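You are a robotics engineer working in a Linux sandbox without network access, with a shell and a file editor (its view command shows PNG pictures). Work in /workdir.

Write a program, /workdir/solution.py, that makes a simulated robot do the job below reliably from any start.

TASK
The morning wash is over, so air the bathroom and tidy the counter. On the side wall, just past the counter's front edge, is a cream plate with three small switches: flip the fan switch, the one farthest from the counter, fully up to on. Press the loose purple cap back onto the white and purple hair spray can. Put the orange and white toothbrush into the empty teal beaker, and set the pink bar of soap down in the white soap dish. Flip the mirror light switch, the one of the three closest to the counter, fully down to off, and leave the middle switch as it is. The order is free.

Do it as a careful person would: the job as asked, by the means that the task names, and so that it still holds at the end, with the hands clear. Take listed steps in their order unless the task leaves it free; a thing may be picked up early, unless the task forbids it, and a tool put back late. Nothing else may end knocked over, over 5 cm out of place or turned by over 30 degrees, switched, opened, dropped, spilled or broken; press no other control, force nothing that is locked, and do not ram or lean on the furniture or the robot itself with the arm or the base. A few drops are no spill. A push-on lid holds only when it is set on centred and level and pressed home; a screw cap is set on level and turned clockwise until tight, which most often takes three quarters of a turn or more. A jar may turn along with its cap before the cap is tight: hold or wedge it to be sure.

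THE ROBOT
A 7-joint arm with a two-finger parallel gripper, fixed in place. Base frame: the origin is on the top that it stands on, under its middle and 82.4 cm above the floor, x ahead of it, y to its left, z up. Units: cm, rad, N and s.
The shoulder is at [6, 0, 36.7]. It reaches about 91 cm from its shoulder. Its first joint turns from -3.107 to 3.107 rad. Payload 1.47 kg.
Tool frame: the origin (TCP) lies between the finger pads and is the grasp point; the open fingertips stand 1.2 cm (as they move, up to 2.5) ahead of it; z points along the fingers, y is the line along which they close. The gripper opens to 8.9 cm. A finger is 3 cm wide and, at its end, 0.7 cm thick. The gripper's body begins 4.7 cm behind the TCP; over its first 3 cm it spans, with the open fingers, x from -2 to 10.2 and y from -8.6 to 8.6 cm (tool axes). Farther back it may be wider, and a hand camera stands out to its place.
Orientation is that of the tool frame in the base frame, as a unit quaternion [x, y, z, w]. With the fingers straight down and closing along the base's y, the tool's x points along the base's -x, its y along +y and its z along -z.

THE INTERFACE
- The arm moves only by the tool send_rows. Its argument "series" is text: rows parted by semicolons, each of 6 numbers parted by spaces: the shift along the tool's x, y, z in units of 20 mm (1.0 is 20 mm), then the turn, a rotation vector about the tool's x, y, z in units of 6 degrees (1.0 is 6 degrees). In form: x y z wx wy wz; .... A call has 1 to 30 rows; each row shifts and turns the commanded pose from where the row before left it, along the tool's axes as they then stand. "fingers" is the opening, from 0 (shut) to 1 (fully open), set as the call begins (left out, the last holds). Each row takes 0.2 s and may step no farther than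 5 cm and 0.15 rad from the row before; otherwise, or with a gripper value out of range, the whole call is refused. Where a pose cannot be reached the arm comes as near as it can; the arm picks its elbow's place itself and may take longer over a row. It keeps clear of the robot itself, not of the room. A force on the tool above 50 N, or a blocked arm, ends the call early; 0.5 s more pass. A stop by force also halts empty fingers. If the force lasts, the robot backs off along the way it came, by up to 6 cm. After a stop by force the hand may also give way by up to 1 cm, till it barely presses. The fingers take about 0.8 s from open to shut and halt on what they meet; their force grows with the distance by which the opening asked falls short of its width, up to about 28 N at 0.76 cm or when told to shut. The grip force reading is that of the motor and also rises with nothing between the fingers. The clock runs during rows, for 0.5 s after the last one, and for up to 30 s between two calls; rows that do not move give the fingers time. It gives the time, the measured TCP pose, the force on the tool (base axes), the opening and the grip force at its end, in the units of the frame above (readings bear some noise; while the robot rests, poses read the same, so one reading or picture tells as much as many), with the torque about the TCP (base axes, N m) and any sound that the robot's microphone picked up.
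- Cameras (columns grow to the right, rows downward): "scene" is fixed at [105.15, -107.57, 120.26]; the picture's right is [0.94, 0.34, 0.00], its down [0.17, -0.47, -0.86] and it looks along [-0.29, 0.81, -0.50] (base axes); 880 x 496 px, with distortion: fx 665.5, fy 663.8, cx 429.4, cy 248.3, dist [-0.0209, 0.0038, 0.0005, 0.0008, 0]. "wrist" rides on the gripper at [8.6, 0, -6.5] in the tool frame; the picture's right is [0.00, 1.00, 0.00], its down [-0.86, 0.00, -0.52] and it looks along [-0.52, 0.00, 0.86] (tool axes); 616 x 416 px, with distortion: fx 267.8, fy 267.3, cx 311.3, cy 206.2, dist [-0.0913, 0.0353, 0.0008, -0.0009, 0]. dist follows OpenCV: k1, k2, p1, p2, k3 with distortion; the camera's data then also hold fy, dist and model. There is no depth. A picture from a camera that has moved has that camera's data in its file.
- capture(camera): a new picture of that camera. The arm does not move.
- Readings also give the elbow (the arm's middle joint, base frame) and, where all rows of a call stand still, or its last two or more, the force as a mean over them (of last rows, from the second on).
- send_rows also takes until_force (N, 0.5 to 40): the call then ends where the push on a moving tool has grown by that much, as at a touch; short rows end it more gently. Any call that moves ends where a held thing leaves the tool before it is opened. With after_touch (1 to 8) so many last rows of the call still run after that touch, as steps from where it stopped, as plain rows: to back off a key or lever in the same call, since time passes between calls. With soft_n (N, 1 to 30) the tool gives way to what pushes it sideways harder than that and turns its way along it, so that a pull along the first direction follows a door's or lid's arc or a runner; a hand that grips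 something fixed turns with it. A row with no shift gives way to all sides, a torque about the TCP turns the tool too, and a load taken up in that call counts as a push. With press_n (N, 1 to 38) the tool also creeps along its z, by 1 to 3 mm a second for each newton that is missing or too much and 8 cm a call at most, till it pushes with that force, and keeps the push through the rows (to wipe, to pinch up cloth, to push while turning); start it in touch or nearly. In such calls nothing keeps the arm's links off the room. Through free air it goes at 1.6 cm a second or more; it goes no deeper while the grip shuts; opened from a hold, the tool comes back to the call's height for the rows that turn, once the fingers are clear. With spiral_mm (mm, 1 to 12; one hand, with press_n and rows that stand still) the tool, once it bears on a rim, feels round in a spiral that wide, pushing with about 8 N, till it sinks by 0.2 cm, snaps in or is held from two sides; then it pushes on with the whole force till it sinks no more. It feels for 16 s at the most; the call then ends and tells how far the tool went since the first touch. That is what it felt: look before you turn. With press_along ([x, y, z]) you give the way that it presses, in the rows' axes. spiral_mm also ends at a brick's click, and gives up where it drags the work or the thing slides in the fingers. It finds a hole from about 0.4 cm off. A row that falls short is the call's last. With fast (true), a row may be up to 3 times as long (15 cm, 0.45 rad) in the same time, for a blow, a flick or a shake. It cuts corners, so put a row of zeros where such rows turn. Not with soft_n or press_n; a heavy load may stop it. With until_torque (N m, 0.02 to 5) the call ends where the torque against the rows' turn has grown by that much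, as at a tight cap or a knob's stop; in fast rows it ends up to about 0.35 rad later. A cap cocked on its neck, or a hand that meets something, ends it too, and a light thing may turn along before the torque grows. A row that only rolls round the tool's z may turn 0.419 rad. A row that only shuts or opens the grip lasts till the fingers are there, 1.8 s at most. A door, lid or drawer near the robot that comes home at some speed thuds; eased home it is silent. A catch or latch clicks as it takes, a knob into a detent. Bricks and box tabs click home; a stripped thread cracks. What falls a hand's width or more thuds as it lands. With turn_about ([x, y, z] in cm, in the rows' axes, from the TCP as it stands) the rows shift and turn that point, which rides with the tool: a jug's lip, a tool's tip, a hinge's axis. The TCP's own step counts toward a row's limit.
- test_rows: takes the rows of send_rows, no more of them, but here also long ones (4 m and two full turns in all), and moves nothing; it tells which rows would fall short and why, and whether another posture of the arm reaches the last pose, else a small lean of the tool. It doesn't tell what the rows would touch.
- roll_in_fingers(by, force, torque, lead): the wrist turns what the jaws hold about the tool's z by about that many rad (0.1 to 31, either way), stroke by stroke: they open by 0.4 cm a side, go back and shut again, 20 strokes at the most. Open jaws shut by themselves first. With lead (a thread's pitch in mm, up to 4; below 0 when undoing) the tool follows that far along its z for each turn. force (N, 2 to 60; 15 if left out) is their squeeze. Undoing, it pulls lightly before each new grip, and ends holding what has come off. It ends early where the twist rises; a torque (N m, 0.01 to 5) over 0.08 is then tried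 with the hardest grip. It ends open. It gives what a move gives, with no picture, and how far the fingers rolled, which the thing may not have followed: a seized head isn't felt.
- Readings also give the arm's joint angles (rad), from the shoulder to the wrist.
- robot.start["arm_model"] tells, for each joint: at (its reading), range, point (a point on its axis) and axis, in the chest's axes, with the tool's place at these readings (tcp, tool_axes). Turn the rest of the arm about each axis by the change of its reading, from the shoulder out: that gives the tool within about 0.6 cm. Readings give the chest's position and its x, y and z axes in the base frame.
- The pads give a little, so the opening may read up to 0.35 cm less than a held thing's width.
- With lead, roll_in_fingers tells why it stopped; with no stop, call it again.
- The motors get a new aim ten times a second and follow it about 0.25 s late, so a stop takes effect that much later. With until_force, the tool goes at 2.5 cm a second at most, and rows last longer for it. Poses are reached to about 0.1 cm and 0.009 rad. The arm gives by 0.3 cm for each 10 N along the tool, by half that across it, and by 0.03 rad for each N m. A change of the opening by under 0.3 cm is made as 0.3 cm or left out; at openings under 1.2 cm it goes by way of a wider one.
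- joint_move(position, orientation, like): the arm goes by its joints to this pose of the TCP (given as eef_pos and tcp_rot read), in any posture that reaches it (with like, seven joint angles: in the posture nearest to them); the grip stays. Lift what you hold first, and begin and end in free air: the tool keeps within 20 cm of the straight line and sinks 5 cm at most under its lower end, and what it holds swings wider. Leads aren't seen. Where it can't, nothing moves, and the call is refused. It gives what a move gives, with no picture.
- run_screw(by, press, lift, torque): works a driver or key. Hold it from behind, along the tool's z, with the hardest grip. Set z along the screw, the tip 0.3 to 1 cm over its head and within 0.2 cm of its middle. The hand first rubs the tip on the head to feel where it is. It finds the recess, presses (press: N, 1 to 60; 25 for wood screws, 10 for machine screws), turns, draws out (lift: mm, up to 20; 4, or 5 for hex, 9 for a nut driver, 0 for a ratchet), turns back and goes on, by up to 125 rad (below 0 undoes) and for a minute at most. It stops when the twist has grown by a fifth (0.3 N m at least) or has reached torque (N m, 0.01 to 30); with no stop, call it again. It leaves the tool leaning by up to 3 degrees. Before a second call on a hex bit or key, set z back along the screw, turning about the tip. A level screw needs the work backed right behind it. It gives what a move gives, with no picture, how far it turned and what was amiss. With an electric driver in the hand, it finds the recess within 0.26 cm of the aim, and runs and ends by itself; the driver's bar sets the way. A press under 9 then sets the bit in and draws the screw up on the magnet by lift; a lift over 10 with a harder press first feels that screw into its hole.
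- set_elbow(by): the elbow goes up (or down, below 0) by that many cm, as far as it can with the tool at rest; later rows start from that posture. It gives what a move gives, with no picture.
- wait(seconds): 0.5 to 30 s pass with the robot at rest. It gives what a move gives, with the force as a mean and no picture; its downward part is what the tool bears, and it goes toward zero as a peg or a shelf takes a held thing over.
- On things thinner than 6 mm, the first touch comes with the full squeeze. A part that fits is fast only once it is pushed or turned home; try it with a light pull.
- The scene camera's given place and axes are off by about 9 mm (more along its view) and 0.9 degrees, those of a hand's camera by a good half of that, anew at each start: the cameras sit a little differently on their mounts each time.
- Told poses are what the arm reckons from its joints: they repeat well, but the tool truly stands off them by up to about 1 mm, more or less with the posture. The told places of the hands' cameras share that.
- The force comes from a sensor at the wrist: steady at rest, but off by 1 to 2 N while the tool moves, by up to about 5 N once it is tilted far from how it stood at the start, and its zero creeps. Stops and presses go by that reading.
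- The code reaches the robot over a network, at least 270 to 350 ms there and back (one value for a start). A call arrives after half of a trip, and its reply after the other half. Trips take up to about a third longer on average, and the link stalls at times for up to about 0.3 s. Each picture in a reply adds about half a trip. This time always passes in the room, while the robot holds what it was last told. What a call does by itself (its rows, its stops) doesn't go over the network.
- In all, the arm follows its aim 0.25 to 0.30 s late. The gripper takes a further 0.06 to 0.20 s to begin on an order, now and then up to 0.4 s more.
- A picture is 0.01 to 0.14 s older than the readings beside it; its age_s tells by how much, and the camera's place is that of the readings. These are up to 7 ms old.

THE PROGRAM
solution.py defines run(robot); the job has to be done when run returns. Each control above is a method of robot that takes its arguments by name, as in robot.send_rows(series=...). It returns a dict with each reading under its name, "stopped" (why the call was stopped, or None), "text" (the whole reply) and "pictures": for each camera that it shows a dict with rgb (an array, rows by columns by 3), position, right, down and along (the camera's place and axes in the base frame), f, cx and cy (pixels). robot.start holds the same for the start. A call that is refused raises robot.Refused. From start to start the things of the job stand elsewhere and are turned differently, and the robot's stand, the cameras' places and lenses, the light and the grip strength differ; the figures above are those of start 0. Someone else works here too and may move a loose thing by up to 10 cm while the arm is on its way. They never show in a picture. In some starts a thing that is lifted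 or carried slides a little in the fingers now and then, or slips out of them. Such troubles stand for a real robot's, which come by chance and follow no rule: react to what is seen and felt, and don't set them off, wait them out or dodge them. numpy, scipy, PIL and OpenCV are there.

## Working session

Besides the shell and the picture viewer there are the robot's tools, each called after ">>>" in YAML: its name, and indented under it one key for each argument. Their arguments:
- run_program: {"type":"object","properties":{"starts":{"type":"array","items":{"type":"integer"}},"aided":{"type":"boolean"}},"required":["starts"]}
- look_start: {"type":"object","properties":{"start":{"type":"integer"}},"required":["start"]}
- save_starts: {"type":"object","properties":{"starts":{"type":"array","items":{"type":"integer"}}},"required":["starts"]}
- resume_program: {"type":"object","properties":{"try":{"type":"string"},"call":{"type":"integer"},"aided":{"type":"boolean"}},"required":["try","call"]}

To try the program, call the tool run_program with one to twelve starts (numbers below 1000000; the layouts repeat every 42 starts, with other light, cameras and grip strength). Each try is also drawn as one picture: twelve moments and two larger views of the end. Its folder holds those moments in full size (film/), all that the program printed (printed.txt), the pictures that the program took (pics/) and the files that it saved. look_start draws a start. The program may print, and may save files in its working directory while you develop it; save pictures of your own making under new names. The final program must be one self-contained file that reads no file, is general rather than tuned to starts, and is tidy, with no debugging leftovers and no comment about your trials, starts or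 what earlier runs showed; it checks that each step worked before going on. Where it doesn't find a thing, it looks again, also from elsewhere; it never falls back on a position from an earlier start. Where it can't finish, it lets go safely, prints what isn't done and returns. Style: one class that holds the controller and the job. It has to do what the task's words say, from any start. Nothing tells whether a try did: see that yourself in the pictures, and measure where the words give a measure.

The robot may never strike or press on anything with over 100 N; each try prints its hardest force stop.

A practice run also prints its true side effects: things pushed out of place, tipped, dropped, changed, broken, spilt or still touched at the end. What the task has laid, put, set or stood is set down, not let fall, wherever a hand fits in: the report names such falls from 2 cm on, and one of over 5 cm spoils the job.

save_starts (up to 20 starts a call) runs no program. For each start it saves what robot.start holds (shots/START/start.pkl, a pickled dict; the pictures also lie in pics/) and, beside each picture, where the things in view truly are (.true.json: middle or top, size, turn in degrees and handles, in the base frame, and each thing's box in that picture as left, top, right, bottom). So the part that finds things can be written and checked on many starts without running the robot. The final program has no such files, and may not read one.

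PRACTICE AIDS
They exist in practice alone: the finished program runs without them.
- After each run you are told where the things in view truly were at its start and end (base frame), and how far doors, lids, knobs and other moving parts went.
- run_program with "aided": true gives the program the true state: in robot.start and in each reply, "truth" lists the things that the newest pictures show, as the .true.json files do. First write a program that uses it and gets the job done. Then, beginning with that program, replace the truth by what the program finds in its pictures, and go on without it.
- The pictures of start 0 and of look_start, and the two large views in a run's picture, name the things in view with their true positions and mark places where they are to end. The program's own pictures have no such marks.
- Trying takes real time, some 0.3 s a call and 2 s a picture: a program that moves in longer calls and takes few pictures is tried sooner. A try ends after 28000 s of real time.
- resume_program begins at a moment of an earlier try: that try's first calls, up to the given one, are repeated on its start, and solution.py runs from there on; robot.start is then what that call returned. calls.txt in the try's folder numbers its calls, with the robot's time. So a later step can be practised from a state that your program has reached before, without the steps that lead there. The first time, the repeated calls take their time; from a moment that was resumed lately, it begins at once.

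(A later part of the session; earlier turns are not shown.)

```bash
cd /workdir && sed -n 1,400p solution.py
```

```text
"""Air the bathroom and tidy the counter: two switches, the spray can's cap, the soap and the toothbrush.

Lengths are in cm and angles in rad. A pose is a pair (position, rotation matrix) in the base frame.
The room frame lies on the counter's level under the middle switch: x points into the side wall and
y runs along that wall toward the counter.
"""
import contextlib
import itertools
from types import SimpleNamespace

import cv2
import numpy as np
from scipy.optimize import least_squares
from scipy.spatial.transform import Rotation

UP = np.array([0.0, 0.0, 1.0])
FLAT = np.array([1.0, 1.0, 0.0])
NO_CHANGE = np.zeros(3), np.eye(3)

# The robot.
SHOULDER = np.array([6.0, 0.0, 36.7])
UPPER_ARM = np.array([5.25, 0.0, 29.3])
FOREARM = np.array([-7.75, 0.0, 34.25])
HAND = np.array([-7.6, 0.0, 24.68])
STRAIGHT_ELBOW = 0.3998
LIMITS = np.array([[-3.05, 3.05], [-2.02, 2.05], [-3.05, 3.05], [-0.05, 3.06], [-3.05, 3.05], [-1.65, 3.10],
                   [-3.05, 3.05]])
FULL_GAP = 8.9
FULL_STRETCH = 94.0
CAMERA_PLACE = np.array([8.6, 0.0, -6.5])
CAMERA_LEAN = 0.542
# The stand as a whole, and its two parts: a platform that overhangs a round foot.
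STAND = ((-14.3, -14.0, -9), (14.3, 22.5, 10.5))
PLATFORM = ((-14.2, -14.2, 5.7), (14.2, 22.3, 10.3))
FOOT_RADIUS = 11.5
MAST = (-11.0, 17.0)

# The room, in its own frame. The hand keeps out of the boxes: wall, backsplash, sockets and the things at the back.
COUNTER_EDGE = 16.2
KEEP_OUT = (((0.6, -200, -200), (200, 200, 200)), ((-1.3, COUNTER_EDGE, -9), (9, 200, 10)),
            ((-5.5, 50, -9), (9, 200, 22)), ((-59, 43.5, -9), (-33, 200, 4.2)), ((-62, 52, -9), (-36, 200, 9)),
            ((-200, 64, -9), (9, 200, 24)), ((-200, 80, -9), (9, 200, 200)))
SWITCH_PITCH = 4.6
SWITCH_HEIGHT = 32.6
LEVER_SWING = 0.454

# The loose things: half length, half width and height. The toothbrush has its head at +x.
SIZE = {"beaker": (3.65, 3.65, 10.0), "can": (2.4, 2.4, 15.4), "dish": (6.25, 4.5, 2.4),
        "cap": (2.4, 2.4, 4.3), "soap": (4.35, 2.85, 3.0), "brush": (9.5, 0.75, 1.7)}
ROUND = ("cap", "can", "beaker")
CAP_SEAT = 12.3
DISH_FLOOR = 0.9
BEAKER_FLOOR = 0.4
HOME = {"cap": "can", "soap": "dish", "brush": "beaker"}
# The opening on the way to each thing, the one that lets it go, and those that tell that it is held.
APPROACH_GAP = {"cap": 6.4, "soap": 7.2, "brush": 2.8, "beaker": FULL_GAP}
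RELEASE_GAP = {"cap": 6.2, "soap": 5.95, "brush": 3.0, "beaker": 8.6}
HELD_GAP = {"cap": (3.7, 5.1), "soap": (4.9, 6.1), "brush": (0.25, 2.0), "beaker": (6.0, 7.6)}
# The hand and its load travel above this height. Things that are to stay are shifted by no more than NUDGE.
CRUISE = 19.0
NUDGE = 3.8
# To get under the stand's overhang, the tool comes down this far short of its aim and then goes along its fingers.
REACH_IN = 7.0

# Views of the counter: the camera's place (ahead, left, up), its yaw and its pitch from straight down. Ahead is
# toward the side wall, and counts from the shoulder for the near views and from that wall for the far ones.
NEAR_VIEWS = ((46, 0, 39, -0.5, -0.55), (48, 1, 40, 1.25, -0.55), (46, -2, 45, -1.1, 0.4), (48, -10, 50, -0.3, 0.85))
FAR_VIEWS = ((-30, -5, 45, 1.25, 0.5), (-22, -4, 42, 0, -0.1), (-36, -1, 45, -1.0, -0.3))
# The share of its outline that a picture bears out when a thing is well seen. Against that, a fit counts as a
# sighting above SEEN, and the thing counts as gone below GONE. GLIMPSED will do for the soap deep in its dish.
WELL_SEEN = {"cap": 0.8, "can": 0.75, "beaker": 0.8, "soap": 0.8, "dish": 0.9, "brush": 0.68, "plate": 0.7}
SEEN, GONE, GLIMPSED = 0.7, 0.55, 0.41
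# The counter's red, green and blue, by which the camera's colour cast is told.
COUNTER_COLOUR = np.array([1.06, 1.0, 0.87])
# Colours, each bounded by lines a * red + b * blue > least over the log ratios to green: (a, b, least, ramp).
TINTS = {"purple": ((0, 1, 0.25, 0.4), (1, -0.1, -0.03, 0.1)),
         "teal": ((-1, 0, 0.13, 0.24), (-0.2, 1, -0.2, 0.1), (0, -1, -0.25, 0.1)),
         "pink": ((1, 0.8, 0.13, 0.24), (0, 1, -0.17, 0.1), (0.7, -1, -0.03, 0.1)),
         "orange": ((1, 0.15, 0.17, 0.26), (-0.2, -1, 0.05, 0.1)),
         "floor": ((1, -0.5, 0.27, 0.2),)}


class Setback(Exception):
    """A step went wrong, or things are no longer as they were planned for."""


class Refusal(Setback):
    """The robot declined a move, and nothing has moved."""


def unit(v):
    v = np.asarray(v, float)
    return v / np.maximum(np.linalg.norm(v, axis=-1, keepdims=True), 1e-9)


def wrap(angle):
    return (angle + np.pi) % (2 * np.pi) - np.pi


def grid(*axes):
    return [a.ravel() for a in np.meshgrid(*axes, indexing="ij")]


def spin(axis, angle):
    """Rotation matrices about the axis numbered 0, 1 or 2."""
    angle = np.asarray(angle, float)
    i, j = (axis + 1) % 3, (axis + 2) % 3
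    R = np.zeros(angle.shape + (3, 3))
    R[..., axis, axis] = 1
    R[..., i, i] = R[..., j, j] = np.cos(angle)
    R[..., j, i] = np.sin(angle)
    R[..., i, j] = -np.sin(angle)
    return R


def turned(vector):
    return Rotation.from_rotvec(vector).as_matrix()


def turn_between(first, second):
    return Rotation.from_matrix(first.T @ second).as_rotvec()


def frame(z, x):
    z = unit(z)
    x = unit(x - z * (x @ z))
    return np.column_stack([x, np.cross(z, x), z])


def pointing(yaw, tilt):
    """Fingers down with the camera on the side of yaw, then swung toward that side by tilt."""
    return spin(2, yaw) @ spin(1, -np.asarray(tilt)) @ np.diag([1.0, -1.0, -1.0])


def compose(outer, inner):
    return outer[0] + (outer[1] @ inner[0][..., None])[..., 0], outer[1] @ inner[1]


def invert(pose):
    return -pose[1].T @ pose[0], pose[1].T


def stacked(poses):
    return tuple(np.array(part) for part in zip(*poses))


def picked(poses, index):
    return poses[0][index], poses[1][index]


def raised(pose, height):
    return pose[0] + np.multiply.outer(height, UP), pose[1]


def drawn_back(pose, length):
    return pose[0] - length * pose[1][..., 2], pose[1]


def resting(name, spot, yaw, tip=0.0):
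    """The pose of a thing that rests on a spot, turned by yaw and tipped over by a number of quarter turns."""
    _, width, height = SIZE[name]
    R = spin(2, yaw) @ spin(1, np.multiply(tip, np.pi / 2))
    return raised((spot - R[..., 2] * height / 2, R), np.where(np.mod(tip, 2), width, height / 2))


def stances(name, spot, may_lie):
    """The poses in which a thing is sought on a spot; the cap may also lie on its side."""
    if name == "cap" and may_lie:
        return list(zip(*resting(name, spot, np.arange(5) * np.pi / 4, np.array([1, 1, 1, 1, 0]))))
    turn = 0.1 if name in ROUND else 2 * np.pi if name == "brush" else np.pi
    return [(spot, R) for R in spin(2, np.arange(0, turn, np.pi / 12))]


def middle_of(name, pose):
    return pose[0] + pose[1][:, 2] * SIZE[name][2] / 2


def is_upright(pose):
    return pose[1][2, 2] > 0.9


def kind_of(name, pose):
    """A cap that isn't upright is seen and handled in ways of its own."""
    return "fallen cap" if name == "cap" and not is_upright(pose) else name


def bearing(point):
    return np.arctan2(point[..., 1], point[..., 0] - SHOULDER[0])


def heading(R):
    return np.arctan2(R[1, 0], R[0, 0])


def arm_at(q):
    """The tool's position and orientation, the elbow and the wrist at the joint angles q."""
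    turns = list(itertools.accumulate((spin(1 if i % 2 else 2, q[..., i]) for i in range(7)), np.matmul))
    elbow = SHOULDER + turns[2] @ UPPER_ARM
    wrist = elbow + turns[3] @ FOREARM
    return wrist + turns[5] @ HAND, turns[6] @ spin(2, np.pi), elbow, wrist


def postures(p, R, samples=41):
    """For each tool pose the most relaxed joint angles, and their strain (inf: out of reach)."""
    q7 = np.linspace(-2.9, 2.9, samples)
    R6 = R[:, None] @ spin(2, -q7 - np.pi)
    wrist = p[:, None] - R6 @ HAND - SHOULDER
    upper, fore = np.linalg.norm(UPPER_ARM), np.linalg.norm(FOREARM)
    bend = ((wrist ** 2).sum(-1) - upper ** 2 - fore ** 2) / (2 * upper * fore)
    q4 = STRAIGHT_ELBOW + np.arccos(np.clip(bend, -1, 1))
    in_forearm = spin(1, -q4) @ UPPER_ARM + FOREARM
    in_hand = np.einsum("...ji,...j->...i", R6, wrist)
    sine = -in_hand[..., 1] / in_forearm[..., 0]
    possible = np.tile((abs(bend) <= 1) & (abs(sine) <= 1), 4)
    twist = np.arcsin(np.clip(sine, -1, 1))
    angles = []
    for q5 in (twist, wrap(np.pi - twist)):
        q6 = wrap(np.arctan2(in_forearm[..., 0] * np.cos(q5), in_forearm[..., 2])
                  - np.arctan2(in_hand[..., 0], in_hand[..., 2]))
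        R3 = R6 @ spin(1, -q6) @ spin(2, -q5) @ spin(1, -q4)
        for s in (1, -1):
            q1 = np.arctan2(s * R3[..., 1, 2], s * R3[..., 0, 2])
            q2 = s * np.arccos(np.clip(R3[..., 2, 2], -1, 1))
            q3 = np.arctan2(s * R3[..., 2, 1], -s * R3[..., 2, 0])
            angles.append(np.stack([q1, q2, q3, q4, q5, q6, q7 + 0 * q4], -1))
    q = np.concatenate(angles, 1)
    margin = np.minimum(q - LIMITS[:, 0], LIMITS[:, 1] - q).min(-1)
    strain = (0.5 * wrap(q[..., 0] - bearing(p)[:, None]) ** 2 + q ** 2 @ [0, 0, 0.5, 0, 0.2, 0, 0.05]
              + 4 * np.clip(0.4 - margin, 0, 1) + 5 * np.clip(0.85 - q[..., 3], 0, 1))
    strain[~possible | (margin < 0.05)] = np.inf
    return q[np.arange(len(p)), strain.argmin(1)], strain.min(1)


def fingertip(gap):
    """How far the fingertips stand ahead of the TCP at this opening."""
    return np.sqrt(5.5 ** 2 - (gap / 2 - 0.87) ** 2) - 2.96


def finger_balls(gap):
    """Balls (x, y, z, radius) that fill the fingers, in the tool frame."""
    tip = fingertip(gap)
    return np.array([(x, s * (gap / 2 + 0.35), tip - 0.35, 0.35) for s in (1, -1) for x in (-1.15, 0, 1.15)]
                    + [(x, s * (gap / 2 + 0.6), tip - z, 0.65) for s in (1, -1) for x in (-0.9, 0.9)
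                       for z in (1.7, 3.0, 4.3)])


def hand_balls(gap):
    """Balls that fill the rest of the hand: links, body, camera and wrist."""
    links = np.linspace((gap / 2 + 0.8, fingertip(gap) - 4.9), (4.7 + 0.355 * gap, -3.7 - 0.38 * gap), 5)
    balls = [(x, s * y, z, 0.9) for s in (1, -1) for x in (-0.4, 0.4) for y, z in links]
    for z, half in ((-5.2, 1.8), (-8, 2.3), (-11, 2.9), (-14, 3.2)):
        balls += [(x, y, z, 0.5) for x in (-half, half) for y in (-4.6, -2.3, 0, 2.3, 4.6)]
        balls += [(0, y, z, 0.5) for y in (-4.7, 4.7)]
    balls += [(-4.8, y, z, 1.0) for y in (-1.2, 1.2) for z in (-8.7, -11)]
    balls += [(9.2, 0, -7.5, 1.9), (6.3, 0, -9.7, 1.2), (0, -4.6, -16.5, 1.2)]
    balls += [(0, 0, z, 4.0) for z in (-17, -21, -25)]
    return np.array(balls)


def thing_balls(name):
    """Balls that fill a loose thing, in its own frame."""
    length, width, height = SIZE[name]
    if name == "brush":
        return np.array([(x, 0, 0.7, 0.7) for x in np.linspace(-8.8, 8.8, 12)])
    around = np.arange(12) * np.pi / 6
    bulge = 1.0 if name in ROUND else 0.6
    x, y = (np.sign(v) * abs(v) ** bulge for v in (np.cos(around), np.sin(around)))
    return np.array([((length - 0.5) * a, (width - 0.5) * b, z, 0.5)
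                     for a, b in zip(x, y) for z in (0.5, height - 0.5)])


def box_distance(points, low, high):
    d = np.maximum(np.asarray(low) - points, points - np.asarray(high))
    return np.linalg.norm(np.maximum(d, 0), axis=-1) + np.minimum(d.max(-1), 0)


def post_distance(points, foot, radius, top):
    side = np.hypot(points[..., 0] - foot[0], points[..., 1] - foot[1]) - radius
    above = points[..., 2] - top
    return np.hypot(np.maximum(side, 0), np.maximum(above, 0)) + np.minimum(np.maximum(side, above), 0)


def new_view(picture):
    """A picture of the hand's camera, freed of distortion, with the camera's pose."""
    height, width = picture["rgb"].shape[:2]
    lens = np.array([[picture["f"], 0, picture["cx"]], [0, picture["fy"], picture["cy"]], [0, 0, 1]])
    wide = lens + [[0, 0, 36], [0, 0, 24], [0, 0, 0]]
    u, v = cv2.initUndistortRectifyMap(lens, np.array(picture["dist"], float), None, wide, (width + 72, height + 48),
                                       cv2.CV_32FC1)
    rgb = cv2.remap(picture["rgb"], u, v, cv2.INTER_CUBIC, borderMode=cv2.BORDER_REPLICATE)
    axes = np.column_stack([picture["right"], picture["down"], picture["along"]])
    return SimpleNamespace(rgb=rgb, lens=wide, pose=(np.array(picture["position"], float), axes), fields={},
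                           clear=np.uint8((u > 2) & (u < width - 3) & (v > 2) & (v < height - 3)))


def project(view, points):
    """The pixels of points, and their depths."""
    seen = (points - view.pose[0]) @ (view.lens @ view.pose[1].T).T
    return seen[..., :2] / np.maximum(seen[..., 2:], 0.01), seen[..., 2]


def sample(image, pixels):
    flat = np.float32(pixels).reshape(-1, pixels.shape[-2], 2).clip(-9, 9999)
    return cv2.remap(image, flat, None, cv2.INTER_LINEAR).reshape(pixels.shape[:-1] + image.shape[2:])


def white_balance(views):
    """Gains for red, green and blue that give the brightest wide surface in sight, the counter, its true colour."""
    pixels = np.vstack([view.rgb[(view.clear > 0) & (view.rgb.max(2) < 250)] for view in views])
    gains = COUNTER_COLOUR / np.median(pixels[pixels.sum(1) >= np.percentile(pixels.sum(1), 90)], 0)
    return gains / gains.min()


def log_colours(rgb):
    """Brightness, and red and blue against green, all on a log scale, so that light and shade matter little."""
    red, green, blue = np.log(cv2.GaussianBlur(np.float32(rgb), (0, 0), 0.7) + 12).transpose(2, 0, 1)
    return (red + green + blue) / 3, red - green, blue - green


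def tint(view, colour):
    """For each pixel, from 0 to 1, how surely it has this colour."""
    if colour not in view.fields:
        _, red, blue = log_colours(np.minimum(view.rgb * view.gains, 255))
        sides = [0.5 + (a * red + b * blue - least) / ramp for a, b, least, ramp in TINTS[colour]]
        view.fields[colour] = np.min(sides, 0).clip(0, 1)
    return view.fields[colour]


def edge_field(view, colour, blur):
    """A vector for each pixel that is of unit length on an edge and fades within blur pixels of it.

    With a colour it points out of the patches of that colour; without, it has twice the angle of any edge's normal.
    """
    if (colour, blur) not in view.fields:
        if blur:
            field = cv2.GaussianBlur(edge_field(view, colour, 0), (0, 0), blur) * np.float32(2.5 * blur + 0.5)
        elif colour:
            field = -np.dstack(np.gradient(tint(view, colour))[::-1])
        else:
            slopes = np.array(np.gradient(np.array(log_colours(view.rgb)), axis=(1, 2)))
            grain = np.median(np.hypot(*slopes)[:, view.clear > 0], axis=1)
            slopes /= np.hypot(2.2 * grain, 0.007)[:, None, None]
            dy, dx = np.take_along_axis(slopes, np.hypot(*slopes).argmax(0)[None, None], 1)[:, 0]
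            crest = cv2.Canny(np.int16(100 * dx), np.int16(100 * dy), 60, 100, L2gradient=True) > 0
            field = np.dstack([dx ** 2 - dy ** 2, 2 * dx * dy]) * (crest / (dx ** 2 + dy ** 2 + 1))[..., None]
        view.fields[colour, blur] = np.float32(field if blur else field * view.clear[..., None])
    return view.fields[colour, blur]


def mount_error(views):
    """How the camera truly sits on the hand, as a pose in its told frame: so that rays to matched features meet."""
    sift, found = cv2.SIFT_create(contrastThreshold=0.012, enable_precise_upscale=True), []
    for view in views:
        spots, looks = sift.detectAndCompute(cv2.cvtColor(view.rgb, cv2.COLOR_RGB2GRAY), view.clear)
        found.append((unit(np.array([(*spot.pt, 1) for spot in spots]) @ np.linalg.inv(view.lens).T), looks))
    told = stacked([view.pose for view in views])
    matches = [(i, j, found[i][0][best.queryIdx], found[j][0][best.trainIdx])
               for i, j in itertools.combinations(range(len(views)), 2) if np.linalg.norm(told[0][i] - told[0][j]) > 4
               for best, second in cv2.BFMatcher().knnMatch(found[i][1], found[j][1], k=2)
               if best.distance < 0.8 * second.distance]
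    if len(matches) < 20:
        raise Setback("the views have too little in common")
    i, j, first, second = stacked(matches)
    usual = np.repeat([1.5, 0.03], 3)

    def misses(error):
        p, R = compose(told, (error[:3], turned(error[3:])))
        a, b, baseline = (R[i] @ first[..., None])[..., 0], (R[j] @ second[..., None])[..., 0], p[j] - p[i]
        spread = np.sqrt((np.cross(a, baseline) ** 2 + np.cross(b, baseline) ** 2).sum(1))
        return views[0].lens[0, 0] * (np.cross(a, b) * baseline).sum(1) / spread

    def refined(error):
        for limit, scale in ((14, 2), (3, 0.7), (1.5, 0.3)):
            good = abs(misses(error)) < limit
            error = least_squares(lambda e: np.r_[misses(e)[good], e / usual], error, loss="cauchy", f_scale=scale,
                                  x_scale=usual).x
        return error

    guesses = np.vstack([np.zeros(6), np.eye(6)[:3], -np.eye(6)[:3]])
    error = min(map(refined, guesses), key=lambda e: np.log1p(np.minimum(misses(e) ** 2 / 0.09, 25)).sum())
    return error[:3], turned(error[3:])


def counter_edge(views):
    """The line on the counter's level beyond which the floor shows: its heading with the counter on the left, how
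    far to the left of the shoulder it runs, and what length of it is seen ahead of the robot's stand."""
    x, y = np.meshgrid(np.arange(-30, 90, 0.5), np.arange(-80, 80, 0.5), indexing="ij")
    pixels = [project(view, SHOULDER * FLAT + np.dstack([x, y, 0 * x]))[0] for view in views]
    floor = np.fmax.reduce([np.where(sample(view.clear, at), sample(tint(view, "floor"), at), np.nan)
                            for view, at in zip(views, pixels)])
    dx, dy = np.nan_to_num(np.gradient(floor))

    def best_line(angle):
        c, s = np.cos(angle), np.sin(angle)
        across = (dx * s - dy * c) / 2 * (x * c + y * s > 8)
        strips = np.bincount(np.int32(4 * (y * c - x * s) + 600.5).ravel(), across.ravel(), 1200)
        lengths = np.convolve(strips, np.hanning(11), "same")[440:580]
        return lengths.max(), angle, lengths.argmax() / 4 - 40

    angle = max(map(best_line, np.radians(np.arange(-100, 101, 1.5))))[1]
```

>>> run_program:
  starts: [246,247,248,249,250,251,252,253,254,255,256,257]

```text
start 246: the program ran to its end; ended at 560 s after 307 calls; force stops 0; side effects: none; picture: runs/072_start246/film.png
truly, at the start (base frame, cm): fan switch middle [93.4, -36.6, 32.0], turned to -26.0 degrees (shut -26.0, open 26.0); hair spray can middle [86.7, -10.5, 7.7], turned -32.0 degrees; toothbrush middle [68.3, -9.6, 0.8], turned 18.0 degrees; tooth beaker middle [70.0, 4.0, 5.0], turned -134.0 degrees; bar of soap middle [25.2, -4.2, 1.5], turned -153.0 degrees; soap dish middle [42.8, -2.9, 1.2], turned 50.0 degrees; mirror light switch middle [93.4, -27.4, 33.2], turned to 26.0 degrees (shut -26.0, open 26.0)
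truly, at the end (base frame, cm): fan switch middle [93.4, -36.6, 33.2], turned to 26.0 degrees (shut -26.0, open 26.0); hair spray can middle [86.7, -10.6, 7.7], turned -32.0 degrees; toothbrush middle [71.7, 4.6, 9.0], turned 20.0 degrees; tooth beaker middle [70.0, 4.0, 5.0], turned -134.0 degrees; bar of soap middle [43.0, -2.7, 2.4], turned -128.0 degrees; soap dish middle [42.8, -2.9, 1.2], turned 50.0 degrees; mirror light switch middle [93.4, -27.4, 32.0], turned to -26.0 degrees (shut -26.0, open 26.0); lid middle [86.7, -10.6, 14.4], turned 10.0 degrees; hairbrush middle [48.5, 14.6, 2.0], turned 4.0 degrees; hair dryer cord middle [73.0, 28.5, 1.8]; hair dryer middle [47.6, 31.6, 2.6], turned -54.0 degrees; dryer nozzle middle [38.5, 23.7, 2.8], turned -54.0 degrees; top right drawer middle [70.9, 7.9, -15.2], slid to 0.0 (shut 0.0, open 42.0); hair dryer switch middle [48.8, 34.6, 2.3], slid to -0.0 (shut 0.0, open 3.0)
truly, parts that move: fan switch turns from -26 (shut) to 26 (open) degrees: -26 at the start, -26 to 26 on the way, 26 at the end; mirror light switch turns from -26 (shut) to 26 (open) degrees: 26 at the start, -26 to 26 on the way, -26 at the end; hair dryer switch slides from 0 (shut) to 30 (open) mm: -0 at the start, -0 to -0 on the way, -0 at the end; ceiling light switch turns from -26 (shut) to 26 (open) degrees: 26 at the start, 26 to 26 on the way, 26 at the end; right cupboard door turns from 0 (shut) to 105 (open) degrees: 0 at the start, 0 to 0 on the way, 0 at the end; top right drawer slides from 0 (shut) to 420 (open) mm: 0 at the start, 0 to 0 on the way, 0 at the end; middle right drawer slides from 0 (shut) to 420 (open) mm: 0 at the start, 0 to 0 on the way, 0 at the end
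The job is done.

start 247: the program ran to its end; ended at 555 s after 298 calls; force stops 0; side effects: none; picture: runs/072_start247/film.png
truly, at the start (base frame, cm): fan switch middle [91.9, 40.2, 32.0], turned to -26.0 degrees (shut -26.0, open 26.0); hair spray can middle [63.6, 58.5, 7.7], turned 8.0 degrees; toothbrush middle [65.1, 45.3, 0.8], turned -132.0 degrees; tooth beaker middle [43.3, 56.0, 5.0], turned 105.0 degrees; bar of soap middle [24.5, 14.6, 1.5], turned 72.0 degrees; soap dish middle [32.5, 38.2, 1.2], turned 45.0 degrees; mirror light switch middle [85.4, 46.7, 33.2], turned to 26.0 degrees (shut -26.0, open 26.0)
truly, at the end (base frame, cm): fan switch middle [91.9, 40.2, 33.2], turned to 25.4 degrees (shut -26.0, open 26.0); hair spray can middle [63.6, 58.4, 7.7], turned 8.0 degrees; toothbrush middle [41.9, 57.1, 9.0], turned 143.0 degrees; tooth beaker middle [43.3, 56.0, 5.0], turned 104.0 degrees; bar of soap middle [32.5, 38.2, 2.4], turned 45.0 degrees; soap dish middle [32.5, 38.2, 1.2], turned 45.0 degrees; mirror light switch middle [85.4, 46.7, 32.0], turned to -26.0 degrees (shut -26.0, open 26.0); hairbrush middle [24.0, 44.6, 2.0], turned 49.0 degrees; lid middle [63.6, 58.4, 14.4], turned 24.0 degrees; hair dryer cord middle [31.5, 71.8, 1.8]; hair dryer middle [11.3, 56.0, 2.6], turned -9.0 degrees; hair dryer plug middle [50.9, 79.2, 19.6], turned -45.0 degrees; hair dryer switch middle [10.0, 59.0, 2.3], slid to -0.0 (shut 0.0, open 3.0); dryer nozzle middle [10.4, 44.0, 2.8], turned -9.0 degrees; refill cap middle [-2.5, 52.0, 18.9], turned 39.0 degrees; toothbrush charger plug middle [36.7, 93.3, 19.6], turned -45.0 degrees
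truly, parts that move: fan switch turns from -26 (shut) to 26 (open) degrees: -26 at the start, -26 to 26 on the way, 25.4 at the end; mirror light switch turns from -26 (shut) to 26 (open) degrees: 26 at the start, -26 to 26 on the way, -26 at the end; ceiling light switch turns from -26 (shut) to 26 (open) degrees: 26 at the start, 26 to 26 on the way, 26 at the end; right cupboard door turns from 0 (shut) to 105 (open) degrees: 0 at the start, 0 to 0 on the way, 0 at the end; top right drawer slides from 0 (shut) to 420 (open) mm: 0 at the start, 0 to 0 on the way, 0 at the end; hair dryer switch slides from 0 (shut) to 30 (open) mm: -0 at the start, -0 to -0 on the way, -0 at the end; middle right drawer slides from 0 (shut) to 420 (open) mm: 0 at the start, 0 to 0 on the way, 0 at the end; toothbrush button slides from 0 (shut) to 2 (open) mm: -0 at the start, -0 to -0 on the way, -0 at the end
The job is done.

start 248: the program ran to its end; ended at 502 s after 259 calls; force stops 0; side effects: none; picture: runs/072_start248/film.png
truly, at the start (base frame, cm): fan switch middle [93.4, -36.6, 32.0], turned to -26.0 degrees (shut -26.0, open 26.0); hair spray can middle [70.0, -0.9, 7.7], turned -2.0 degrees; toothbrush middle [61.7, -11.1, 0.8], turned 155.0 degrees; tooth beaker middle [60.7, 3.5, 5.0], turned -44.0 degrees; bar of soap middle [27.6, -6.2, 1.5], turned 123.0 degrees; soap dish middle [43.1, -8.0, 1.2], turned -69.0 degrees; mirror light switch middle [93.4, -27.4, 33.2], turned to 26.0 degrees (shut -26.0, open 26.0); refill cap middle [35.0, 38.5, 18.9], turned -6.0 degrees
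truly, at the end (base frame, cm): fan switch middle [93.4, -36.6, 33.2], turned to 25.6 degrees (shut -26.0, open 26.0); hair spray can middle [70.1, -0.9, 7.7], turned -2.0 degrees; toothbrush middle [60.6, 1.7, 9.0], turned -95.0 degrees; tooth beaker middle [60.7, 3.5, 5.0], turned -44.0 degrees; bar of soap middle [43.6, -7.5, 2.4], turned -69.0 degrees; soap dish middle [43.3, -7.9, 1.2], turned -69.0 degrees; mirror light switch middle [93.4, -27.4, 32.0], turned to -26.0 degrees (shut -26.0, open 26.0); lid middle [70.1, -0.9, 14.4], turned 0.0 degrees; hairbrush middle [48.5, 14.6, 2.0], turned 4.0 degrees; hair dryer middle [47.6, 31.6, 2.6], turned -54.0 degrees; hair dryer plug middle [92.0, 20.0, 19.6], turned -90.0 degrees; dryer nozzle middle [38.5, 23.7, 2.8], turned -54.0 degrees; hair dryer cord middle [73.0, 28.5, 1.8]; hair dryer switch middle [48.8, 34.6, 2.3], slid to -0.0 (shut 0.0, open 3.0); top right drawer middle [70.9, 7.9, -15.2], slid to 0.0 (shut 0.0, open 42.0); refill cap middle [35.0, 38.5, 18.9], turned -6.0 degrees
truly, parts that move: fan switch turns from -26 (shut) to 26 (open) degrees: -26 at the start, -26 to 26 on the way, 25.6 at the end; mirror light switch turns from -26 (shut) to 26 (open) degrees: 26 at the start, -26 to 26 on the way, -26 at the end; hair dryer switch slides from 0 (shut) to 30 (open) mm: -0 at the start, -0 to -0 on the way, -0 at the end; ceiling light switch turns from -26 (shut) to 26 (open) degrees: 26 at the start, 26 to 26 on the way, 26 at the end; top right drawer slides from 0 (shut) to 420 (open) mm: 0 at the start, 0 to 0 on the way, 0 at the end; right cupboard door turns from 0 (shut) to 105 (open) degrees: 0 at the start, 0 to 0 on the way, 0 at the end; middle right drawer slides from 0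 (shut) to 420 (open) mm: 0 at the start, 0 to 0 on the way, 0 at the end
The job is done.

start 249: the program ran to its end; ended at 495 s after 266 calls; force stops 0; side effects: none; picture: runs/072_start249/film.png
truly, at the start (base frame, cm): fan switch middle [29.6, -88.4, 32.0], turned to -26.0 degrees (shut -26.0, open 26.0); hair spray can middle [38.8, -63.6, 7.7], turned -104.0 degrees; toothbrush middle [36.1, -46.4, 0.8], turned -82.0 degrees; tooth beaker middle [51.8, -59.4, 5.0], turned 111.0 degrees; bar of soap middle [9.5, -18.0, 1.5], turned -103.0 degrees; soap dish middle [20.0, -26.7, 1.2], turned -161.0 degrees; mirror light switch middle [36.1, -81.9, 33.2], turned to 26.0 degrees (shut -26.0, open 26.0)
truly, at the end (base frame, cm): fan switch middle [29.6, -88.4, 33.2], turned to 26.0 degrees (shut -26.0, open 26.0); hair spray can middle [38.8, -63.7, 7.7], turned -105.0 degrees; toothbrush middle [53.2, -60.8, 9.3], turned -40.0 degrees; tooth beaker middle [51.8, -59.4, 5.0], turned 111.0 degrees; bar of soap middle [20.0, -26.9, 2.4], turned -162.0 degrees; soap dish middle [20.0, -26.7, 1.2], turned -161.0 degrees; mirror light switch middle [36.1, -81.9, 32.0], turned to -26.0 degrees (shut -26.0, open 26.0); lid middle [38.8, -63.7, 14.4], turned -76.0 degrees; hair dryer plug middle [68.6, -47.3, 19.6], turned -135.0 degrees; ceiling light switch middle [32.8, -85.2, 33.2], turned to 26.0 degrees (shut -26.0, open 26.0); hair dryer cord middle [61.2, -27.9, 1.8]; hairbrush middle [34.0, -20.4, 2.0], turned -41.0 degrees; top right drawer middle [45.2, -41.0, -15.2], slid to 0.0 (shut 0.0, open 42.0); toothbrush charger plug middle [82.7, -33.2, 19.6], turned -135.0 degrees
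truly, parts that move: fan switch turns from -26 (shut) to 26 (open) degrees: -26 at the start, -26 to 26 on the way, 26 at the end; mirror light switch turns from -26 (shut) to 26 (open) degrees: 26 at the start, -26 to 26 on the way, -26 at the end; hair dryer switch slides from 0 (shut) to 30 (open) mm: -0 at the start, -0 to -0 on the way, -0 at the end; ceiling light switch turns from -26 (shut) to 26 (open) degrees: 26 at the start, 26 to 26 on the way, 26 at the end; top right drawer slides from 0 (shut) to 420 (open) mm: 0 at the start, 0 to 0 on the way, 0 at the end; right cupboard door turns from 0 (shut) to 105 (open) degrees: 0 at the start, 0 to 0 on the way, 0 at the end; middle right drawer slides from 0 (shut) to 420 (open) mm: 0 at the start, 0 to 0 on the way, 0 at the end
The job is done.

start 250: the program ran to its end; ended at 685 s after 368 calls; force stops 0; side effects: none; picture: runs/072_start250/film.png
truly, at the start (base frame, cm): fan switch middle [92.0, 40.2, 32.0], turned to -26.0 degrees (shut -26.0, open 26.0); hair spray can middle [67.0, 56.8, 7.7], turned 9.0 degrees; toothbrush middle [59.9, 43.6, 0.8], turned -145.0 degrees; tooth beaker middle [42.7, 57.3, 5.0], turned 71.0 degrees; bar of soap middle [13.9, 24.2, 1.5], turned -5.0 degrees; soap dish middle [40.5, 32.2, 1.2], turned 170.0 degrees; mirror light switch middle [85.5, 46.7, 33.2], turned to 26.0 degrees (shut -26.0, open 26.0)
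truly, at the end (base frame, cm): fan switch middle [92.0, 40.2, 33.2], turned to 25.6 degrees (shut -26.0, open 26.0); hair spray can middle [67.0, 56.6, 7.7], turned 8.0 degrees; toothbrush middle [41.6, 55.1, 9.6], turned -114.0 degrees; tooth beaker middle [42.6, 57.3, 5.0], turned 69.0 degrees; bar of soap middle [40.6, 32.3, 2.4], turned -10.0 degrees; soap dish middle [40.5, 32.2, 1.2], turned 170.0 degrees; mirror light switch middle [85.5, 46.7, 32.0], turned to -26.0 degrees (shut -26.0, open 26.0); lid middle [67.0, 56.6, 14.4], turned 9.0 degrees; hairbrush middle [24.0, 44.6, 2.0], turned 49.0 degrees; hair dryer plug middle [50.9, 79.2, 19.6], turned -45.0 degrees; hair dryer cord middle [31.5, 71.8, 1.8]; hair dryer middle [11.3, 56.0, 2.6], turned -9.0 degrees; top right drawer middle [44.6, 55.8, -15.2], slid to 0.0 (shut 0.0, open 42.0); dryer nozzle middle [10.4, 44.0, 2.8], turned -9.0 degrees; hair dryer switch middle [10.1, 59.0, 2.3], slid to -0.0 (shut 0.0, open 3.0); toothbrush charger plug middle [36.8, 93.3, 19.6], turned -45.0 degrees
truly, parts that move: fan switch turns from -26 (shut) to 26 (open) degrees: -26 at the start, -26 to 26 on the way, 25.6 at the end; mirror light switch turns from -26 (shut) to 26 (open) degrees: 26 at the start, -26 to 26 on the way, -26 at the end; ceiling light switch turns from -26 (shut) to 26 (open) degrees: 26 at the start, 26 to 26 on the way, 26 at the end; shampoo bottle flip lid turns from 0 (shut) to 150 (open) degrees: -0 at the start, -0 to -0 on the way, -0 at the end; right cupboard door turns from 0 (shut) to 105 (open) degrees: 0 at the start, 0 to 0 on the way, 0 at the end; top right drawer slides from 0 (shut) to 420 (open) mm: 0 at the start, 0 to 0 on the way, 0 at the end; hair dryer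 switch slides from 0 (shut) to 30 (open) mm: -0 at the start, -0 to -0 on the way, -0 at the end
The job is done.

start 251: the program ran to its end; ended at 478 s after 259 calls; force stops 0; side effects: none; picture: runs/072_start251/film.png
truly, at the start (base frame, cm): fan switch middle [88.4, 36.6, 32.0], turned to -26.0 degrees (shut -26.0, open 26.0); hair spray can middle [55.0, 56.8, 7.7], turned -30.0 degrees; toothbrush middle [54.4, 42.8, 0.8], turned 64.0 degrees; tooth beaker middle [42.0, 45.0, 5.0], turned 115.0 degrees; bar of soap middle [20.4, 17.3, 1.5], turned 75.0 degrees; soap dish middle [35.4, 24.0, 1.2], turned 6.0 degrees; mirror light switch middle [81.9, 43.1, 33.2], turned to 26.0 degrees (shut -26.0, open 26.0)
truly, at the end (base frame, cm): fan switch middle [88.4, 36.6, 33.2], turned to 26.0 degrees (shut -26.0, open 26.0); hair spray can middle [54.9, 56.9, 7.7], turned -31.0 degrees; toothbrush middle [40.6, 46.2, 9.0], turned 141.0 degrees; tooth beaker middle [42.0, 45.0, 5.0], turned 115.0 degrees; bar of soap middle [35.7, 24.0, 2.4], turned 6.0 degrees; soap dish middle [35.4, 24.0, 1.2], turned 6.0 degrees; mirror light switch middle [81.9, 43.1, 32.0], turned to -26.0 degrees (shut -26.0, open 26.0); lid middle [54.9, 56.9, 14.4], turned 164.0 degrees; hairbrush middle [20.4, 41.1, 2.0], turned 49.0 degrees; hair dryer middle [7.8, 52.5, 2.6], turned -9.0 degrees; hair dryer cord middle [28.0, 68.3, 1.8]; dryer nozzle middle [6.9, 40.4, 2.8], turned -9.0 degrees; hair dryer switch middle [6.5, 55.5, 2.3], slid to -0.0 (shut 0.0, open 3.0); refill cap middle [-6.0, 48.4, 18.9], turned 39.0 degrees
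truly, parts that move: fan switch turns from -26 (shut) to 26 (open) degrees: -26 at the start, -26 to 26 on the way, 26 at the end; mirror light switch turns from -26 (shut) to 26 (open) degrees: 26 at the start, -26 to 26 on the way, -26 at the end; ceiling light switch turns from -26 (shut) to 26 (open) degrees: 26 at the start, 26 to 26 on the way, 26 at the end; toothbrush button slides from 0 (shut) to 2 (open) mm: -0 at the start, -0 to -0 on the way, -0 at the end; hair dryer switch slides from 0 (shut) to 30 (open) mm: -0 at the start, -0 to -0 on the way, -0 at the end
The job is done.

start 252: the program ran to its end; ended at 437 s after 230 calls; force stops 0; side effects: none; picture: runs/072_start252/film.png
truly, at the start (base frame, cm): fan switch middle [91.9, 40.2, 32.0], turned to -26.0 degrees (shut -26.0, open 26.0); hair spray can middle [55.7, 42.7, 7.7], turned -50.0 degrees; toothbrush middle [41.1, 31.0, 0.8], turned 63.0 degrees; tooth beaker middle [65.1, 61.3, 5.0], turned -33.0 degrees; bar of soap middle [20.3, 23.1, 1.5], turned 139.0 degrees; soap dish middle [32.5, 38.2, 1.2], turned 45.0 degrees; mirror light switch middle [85.4, 46.7, 33.2], turned to 26.0 degrees (shut -26.0, open 26.0)
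truly, at the end (base frame, cm): fan switch middle [91.9, 40.2, 33.2], turned to 25.6 degrees (shut -26.0, open 26.0); hair spray can middle [55.7, 42.8, 7.7], turned -50.0 degrees; toothbrush middle [67.3, 61.8, 9.5], turned 27.0 degrees; tooth beaker middle [65.1, 61.2, 5.0], turned -32.0 degrees; bar of soap middle [32.7, 38.2, 2.4], turned -135.0 degrees; soap dish middle [32.5, 38.2, 1.2], turned 45.0 degrees; mirror light switch middle [85.4, 46.7, 32.0], turned to -26.0 degrees (shut -26.0, open 26.0); lid middle [55.7, 42.8, 14.4], turned 26.0 degrees; hair dryer plug middle [50.9, 79.2, 19.6], turned -45.0 degrees; ceiling light switch middle [88.7, 43.4, 33.2], turned to 26.0 degrees (shut -26.0, open 26.0); hair dryer cord middle [31.5, 71.8, 1.8]; hairbrush middle [24.0, 44.6, 2.0], turned 49.0 degrees; top right drawer middle [44.6, 55.8, -15.2], slid to 0.0 (shut 0.0, open 42.0)
truly, parts that move: fan switch turns from -26 (shut) to 26 (open) degrees: -26 at the start, -26 to 25.7 on the way, 25.6 at the end; mirror light switch turns from -26 (shut) to 26 (open) degrees: 26 at the start, -26 to 26 on the way, -26 at the end; ceiling light switch turns from -26 (shut) to 26 (open) degrees: 26 at the start, 26 to 26 on the way, 26 at the end; top right drawer slides from 0 (shut) to 420 (open) mm: 0 at the start, 0 to 0 on the way, 0 at the end; hair dryer switch slides from 0 (shut) to 30 (open) mm: -0 at the start, -0 to -0 on the way, -0 at the end; middle right drawer slides from 0 (shut) to 420 (open) mm: 0 at the start, 0 to 0 on the way, 0 at the end
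The job is done.

start 253: the program ran to its end; ended at 591 s after 320 calls; force stops 0; side effects: none; picture: runs/072_start253/film.png
truly, at the start (base frame, cm): fan switch middle [93.4, -36.6, 32.0], turned to -26.0 degrees (shut -26.0, open 26.0); hair spray can middle [86.5, -6.4, 7.7], turned -20.0 degrees; toothbrush middle [64.5, -4.3, 0.8], turned -88.0 degrees; tooth beaker middle [70.9, 4.4, 5.0], turned 1.0 degrees; bar of soap middle [45.7, -1.9, 1.5], turned 77.0 degrees; soap dish middle [30.0, -2.7, 1.2], turned 23.0 degrees; mirror light switch middle [93.4, -27.4, 33.2], turned to 26.0 degrees (shut -26.0, open 26.0)
truly, at the end (base frame, cm): fan switch middle [93.4, -36.6, 33.2], turned to 25.4 degrees (shut -26.0, open 26.0); hair spray can middle [86.5, -6.5, 7.7], turned -20.0 degrees; toothbrush middle [72.7, 4.3, 9.0], turned 0.0 degrees; tooth beaker middle [70.9, 4.4, 5.0], turned 1.0 degrees; bar of soap middle [30.3, -2.7, 2.4], turned -157.0 degrees; soap dish middle [30.0, -2.7, 1.2], turned 23.0 degrees; mirror light switch middle [93.4, -27.4, 32.0], turned to -26.0 degrees (shut -26.0, open 26.0); lid middle [86.5, -6.5, 14.4], turned -101.0 degrees; hairbrush middle [48.5, 14.6, 2.0], turned 4.0 degrees; hair dryer plug middle [92.0, 20.0, 19.6], turned -90.0 degrees; hair dryer cord middle [73.0, 28.5, 1.8]; hair dryer middle [47.6, 31.6, 2.6], turned -54.0 degrees; hair dryer switch middle [48.8, 34.6, 2.3], slid to -0.0 (shut 0.0, open 3.0)
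truly, parts that move: fan switch turns from -26 (shut) to 26 (open) degrees: -26 at the start, -26 to 26 on the way, 25.4 at the end; mirror light switch turns from -26 (shut) to 26 (open) degrees: 26 at the start, -26 to 26 on the way, -26 at the end; hair dryer switch slides from 0 (shut) to 30 (open) mm: -0 at the start, -0 to -0 on the way, -0 at the end; ceiling light switch turns from -26 (shut) to 26 (open) degrees: 26 at the start, 26 to 26 on the way, 26 at the end; top right drawer slides from 0 (shut) to 420 (open) mm: 0 at the start, 0 to 0 on the way, 0 at the end
The job is done.

start 254: the program ran to its end; ended at 443 s after 242 calls; force stops 0; side effects: none; picture: runs/072_start254/film.png
truly, at the start (base frame, cm): fan switch middle [93.4, -36.6, 32.0], turned to -26.0 degrees (shut -26.0, open 26.0); hair spray can middle [86.1, -4.0, 7.7], turned 35.0 degrees; toothbrush middle [72.1, -10.9, 0.8], turned 26.0 degrees; tooth beaker middle [56.5, -9.8, 5.0], turned -147.0 degrees; bar of soap middle [29.2, -0.1, 1.5], turned -131.0 degrees; soap dish middle [45.0, -3.6, 1.2], turned 87.0 degrees; mirror light switch middle [93.4, -27.4, 33.2], turned to 26.0 degrees (shut -26.0, open 26.0)
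truly, at the end (base frame, cm): fan switch middle [93.4, -36.6, 33.2], turned to 25.4 degrees (shut -26.0, open 26.0); hair spray can middle [86.1, -4.1, 7.7], turned 34.0 degrees; toothbrush middle [56.0, -8.0, 9.0], turned 101.0 degrees; tooth beaker middle [56.5, -9.8, 5.0], turned -147.0 degrees; bar of soap middle [45.1, -3.6, 2.4], turned -92.0 degrees; soap dish middle [45.0, -3.6, 1.2], turned 88.0 degrees; mirror light switch middle [93.4, -27.4, 32.0], turned to -26.0 degrees (shut -26.0, open 26.0); hairbrush middle [48.5, 14.6, 2.0], turned 4.0 degrees; lid middle [86.1, -4.1, 14.4], turned -20.0 degrees; dryer nozzle middle [38.5, 23.7, 2.8], turned -54.0 degrees; hair dryer middle [47.6, 31.6, 2.6], turned -54.0 degrees
truly, parts that move: fan switch turns from -26 (shut) to 26 (open) degrees: -26 at the start, -26 to 26 on the way, 25.4 at the end; mirror light switch turns from -26 (shut) to 26 (open) degrees: 26 at the start, -26 to 26 on the way, -26 at the end; hair dryer switch slides from 0 (shut) to 30 (open) mm: -0 at the start, -0 to -0 on the way, -0 at the end; ceiling light switch turns from -26 (shut) to 26 (open) degrees: 26 at the start, 26 to 26 on the way, 26 at the end; top right drawer slides from 0 (shut) to 420 (open) mm: 0 at the start, 0 to 0 on the way, 0 at the end; shampoo bottle flip lid turns from 0 (shut) to 150 (open) degrees: -0 at the start, -0 to -0 on the way, -0 at the end; right cupboard door turns from 0 (shut) to 105 (open) degrees: 0 at the start, 0 to 0 on the way, 0 at the end; middle right drawer slides from 0 (shut) to 420 (open) mm: 0 at the start, 0 to 0 on the way, 0 at the end
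The job is done.

start 255: the program ran to its end; ended at 911 s after 521 calls; force stops 0; side effects: none; picture: runs/072_start255/film.png
truly, at the start (base frame, cm): fan switch middle [88.4, 36.6, 32.0], turned to -26.0 degrees (shut -26.0, open 26.0); hair spray can middle [59.0, 55.4, 7.7], turned -173.0 degrees; toothbrush middle [50.4, 39.9, 0.8], turned 137.0 degrees; tooth beaker middle [38.9, 50.2, 5.0], turned 45.0 degrees; bar of soap middle [19.6, 21.0, 1.5], turned -55.0 degrees; soap dish middle [29.0, 34.6, 1.2], turned 45.0 degrees; mirror light switch middle [81.9, 43.1, 33.2], turned to 26.0 degrees (shut -26.0, open 26.0)
truly, at the end (base frame, cm): fan switch middle [88.4, 36.6, 33.2], turned to 26.0 degrees (shut -26.0, open 26.0); hair spray can middle [59.2, 55.4, 7.7], turned -173.0 degrees; toothbrush middle [37.4, 51.5, 9.0], turned 140.0 degrees; tooth beaker middle [38.8, 50.3, 5.0], turned 45.0 degrees; bar of soap middle [28.9, 34.7, 2.4], turned 45.0 degrees; soap dish middle [29.0, 34.6, 1.2], turned 45.0 degrees; mirror light switch middle [81.9, 43.1, 32.0], turned to -26.0 degrees (shut -26.0, open 26.0); hairbrush middle [20.4, 41.1, 2.0], turned 49.0 degrees; lid middle [59.2, 55.4, 14.4], turned -76.0 degrees; hair dryer middle [7.8, 52.5, 2.6], turned -9.0 degrees; hair dryer cord middle [28.0, 68.3, 1.8]; hair dryer plug middle [47.4, 75.6, 19.6], turned -45.0 degrees; dryer nozzle middle [6.9, 40.4, 2.8], turned -9.0 degrees; hair dryer switch middle [6.5, 55.5, 2.3], slid to -0.0 (shut 0.0, open 3.0); top right drawer middle [41.0, 52.2, -15.2], slid to 0.0 (shut 0.0, open 42.0); toothbrush head middle [14.4, 83.2, 20.4], turned 45.0 degrees
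truly, parts that move: fan switch turns from -26 (shut) to 26 (open) degrees: -26 at the start, -26 to 26 on the way, 26 at the end; mirror light switch turns from -26 (shut) to 26 (open) degrees: 26 at the start, -26 to 26 on the way, -26 at the end; ceiling light switch turns from -26 (shut) to 26 (open) degrees: 26 at the start, 26 to 26 on the way, 26 at the end; hair dryer switch slides from 0 (shut) to 30 (open) mm: -0 at the start, -0 to -0 on the way, -0 at the end; top right drawer slides from 0 (shut) to 420 (open) mm: 0 at the start, 0 to 0 on the way, 0 at the end; right cupboard door turns from 0 (shut) to 105 (open) degrees: 0 at the start, 0 to 0 on the way, 0 at the end; toothbrush button slides from 0 (shut) to 2 (open) mm: -0 at the start, -0 to -0 on the way, -0 at the end; middle right drawer slides from 0 (shut) to 420 (open) mm: 0 at the start, 0 to 0 on the way, 0 at the end
The job is done.

start 256: the program ran to its end; ended at 428 s after 237 calls; force stops 0; side effects: none; picture: runs/072_start256/film.png
truly, at the start (base frame, cm): fan switch middle [88.4, -36.6, 32.0], turned to -26.0 degrees (shut -26.0, open 26.0); hair spray can middle [82.3, 3.8, 7.7], turned 59.0 degrees; toothbrush middle [50.4, -7.1, 0.8], turned 165.0 degrees; tooth beaker middle [70.8, -7.5, 5.0], turned 128.0 degrees; bar of soap middle [22.7, 7.4, 1.5], turned 86.0 degrees; soap dish middle [34.7, -5.4, 1.2], turned 85.0 degrees; mirror light switch middle [88.4, -27.4, 33.2], turned to 26.0 degrees (shut -26.0, open 26.0)
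truly, at the end (base frame, cm): fan switch middle [88.4, -36.6, 33.2], turned to 25.9 degrees (shut -26.0, open 26.0); hair spray can middle [82.2, 3.5, 7.7], turned 59.0 degrees; toothbrush middle [71.3, -5.7, 9.0], turned 77.0 degrees; tooth beaker middle [70.8, -7.5, 5.0], turned 127.0 degrees; bar of soap middle [34.8, -5.4, 2.4], turned -95.0 degrees; soap dish middle [34.7, -5.4, 1.2], turned 85.0 degrees; mirror light switch middle [88.4, -27.4, 32.0], turned to -26.0 degrees (shut -26.0, open 26.0); lid middle [82.2, 3.5, 14.4], turned 20.0 degrees; hair dryer plug middle [87.0, 20.0, 19.6], turned -90.0 degrees; ceiling light switch middle [88.4, -32.0, 33.2], turned to 26.0 degrees (shut -26.0, open 26.0); hairbrush middle [43.5, 14.6, 2.0], turned 4.0 degrees; hair dryer cord middle [68.0, 28.5, 1.8]; top right drawer middle [66.0, 7.9, -15.2], slid to 0.0 (shut 0.0, open 42.0); hair dryer middle [42.6, 31.6, 2.6], turned -54.0 degrees
truly, parts that move: fan switch turns from -26 (shut) to 26 (open) degrees: -26 at the start, -26 to 25.9 on the way, 25.9 at the end; mirror light switch turns from -26 (shut) to 26 (open) degrees: 26 at the start, -26 to 26 on the way, -26 at the end; hair dryer switch slides from 0 (shut) to 30 (open) mm: -0 at the start, -0 to -0 on the way, -0 at the end; ceiling light switch turns from -26 (shut) to 26 (open) degrees: 26 at the start, 26 to 26 on the way, 26 at the end; top right drawer slides from 0 (shut) to 420 (open) mm: 0 at the start, 0 to 0 on the way, 0 at the end; shampoo bottle flip lid turns from 0 (shut) to 150 (open) degrees: -0 at the start, -0 to -0 on the way, -0 at the end; right cupboard door turns from 0 (shut) to 105 (open) degrees: 0 at the start, 0 to 0 on the way, 0 at the end; middle right drawer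 slides from 0 (shut) to 420 (open) mm: 0 at the start, 0 to 0 on the way, 0 at the end
The job is done.

start 257: the program ran to its end; ended at 473 s after 263 calls; force stops 0; side effects: none; picture: runs/072_start257/film.png
truly, at the start (base frame, cm): fan switch middle [88.4, 29.6, 32.0], turned to -26.0 degrees (shut -26.0, open 26.0); hair spray can middle [55.9, 40.2, 7.7], turned 29.0 degrees; toothbrush middle [46.4, 26.4, 0.8], turned -174.0 degrees; tooth beaker middle [40.1, 45.0, 5.0], turned -166.0 degrees; bar of soap middle [24.3, 4.1, 1.5], turned -39.0 degrees; soap dish middle [29.0, 27.6, 1.2], turned 45.0 degrees; mirror light switch middle [81.9, 36.1, 33.2], turned to 26.0 degrees (shut -26.0, open 26.0)
truly, at the end (base frame, cm): fan switch middle [88.4, 29.6, 33.2], turned to 26.0 degrees (shut -26.0, open 26.0); hair spray can middle [55.9, 40.1, 7.7], turned 29.0 degrees; toothbrush middle [38.6, 46.1, 9.0], turned 143.0 degrees; tooth beaker middle [40.1, 45.0, 5.0], turned -166.0 degrees; bar of soap middle [29.2, 27.6, 2.4], turned 44.0 degrees; soap dish middle [29.1, 27.5, 1.2], turned 45.0 degrees; mirror light switch middle [81.9, 36.1, 32.0], turned to -26.0 degrees (shut -26.0, open 26.0); lid middle [55.9, 40.1, 14.4], turned 16.0 degrees; hair dryer plug middle [47.3, 68.6, 19.6], turned -45.0 degrees; hair dryer cord middle [27.9, 61.2, 1.8]; hairbrush middle [20.4, 34.0, 2.0], turned 49.0 degrees; hair dryer middle [7.8, 45.4, 2.6], turned -9.0 degrees; hair dryer switch middle [6.5, 48.4, 2.3], slid to -0.0 (shut 0.0, open 3.0); toothbrush head middle [14.3, 76.2, 20.4], turned 45.0 degrees; top right drawer middle [41.0, 45.2, -15.2], slid to 0.0 (shut 0.0, open 42.0); dryer nozzle middle [6.9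, 33.4, 2.8], turned -9.0 degrees
truly, parts that move: fan switch turns from -26 (shut) to 26 (open) degrees: -26 at the start, -26 to 26 on the way, 26 at the end; mirror light switch turns from -26 (shut) to 26 (open) degrees: 26 at the start, -26 to 26 on the way, -26 at the end; hair dryer switch slides from 0 (shut) to 30 (open) mm: -0 at the start, -0 to -0 on the way, -0 at the end; ceiling light switch turns from -26 (shut) to 26 (open) degrees: 26 at the start, 26 to 26 on the way, 26 at the end; top right drawer slides from 0 (shut) to 420 (open) mm: 0 at the start, 0 to 0 on the way, 0 at the end; right cupboard door turns from 0 (shut) to 105 (open) degrees: 0 at the start, 0 to 0 on the way, 0 at the end; middle right drawer slides from 0 (shut) to 420 (open) mm: 0 at the start, 0 to 0 on the way, 0 at the end; toothbrush button slides from 0 (shut) to 2 (open) mm: -0 at the start, -0 to -0 on the way, -0 at the end
The job is done.
```

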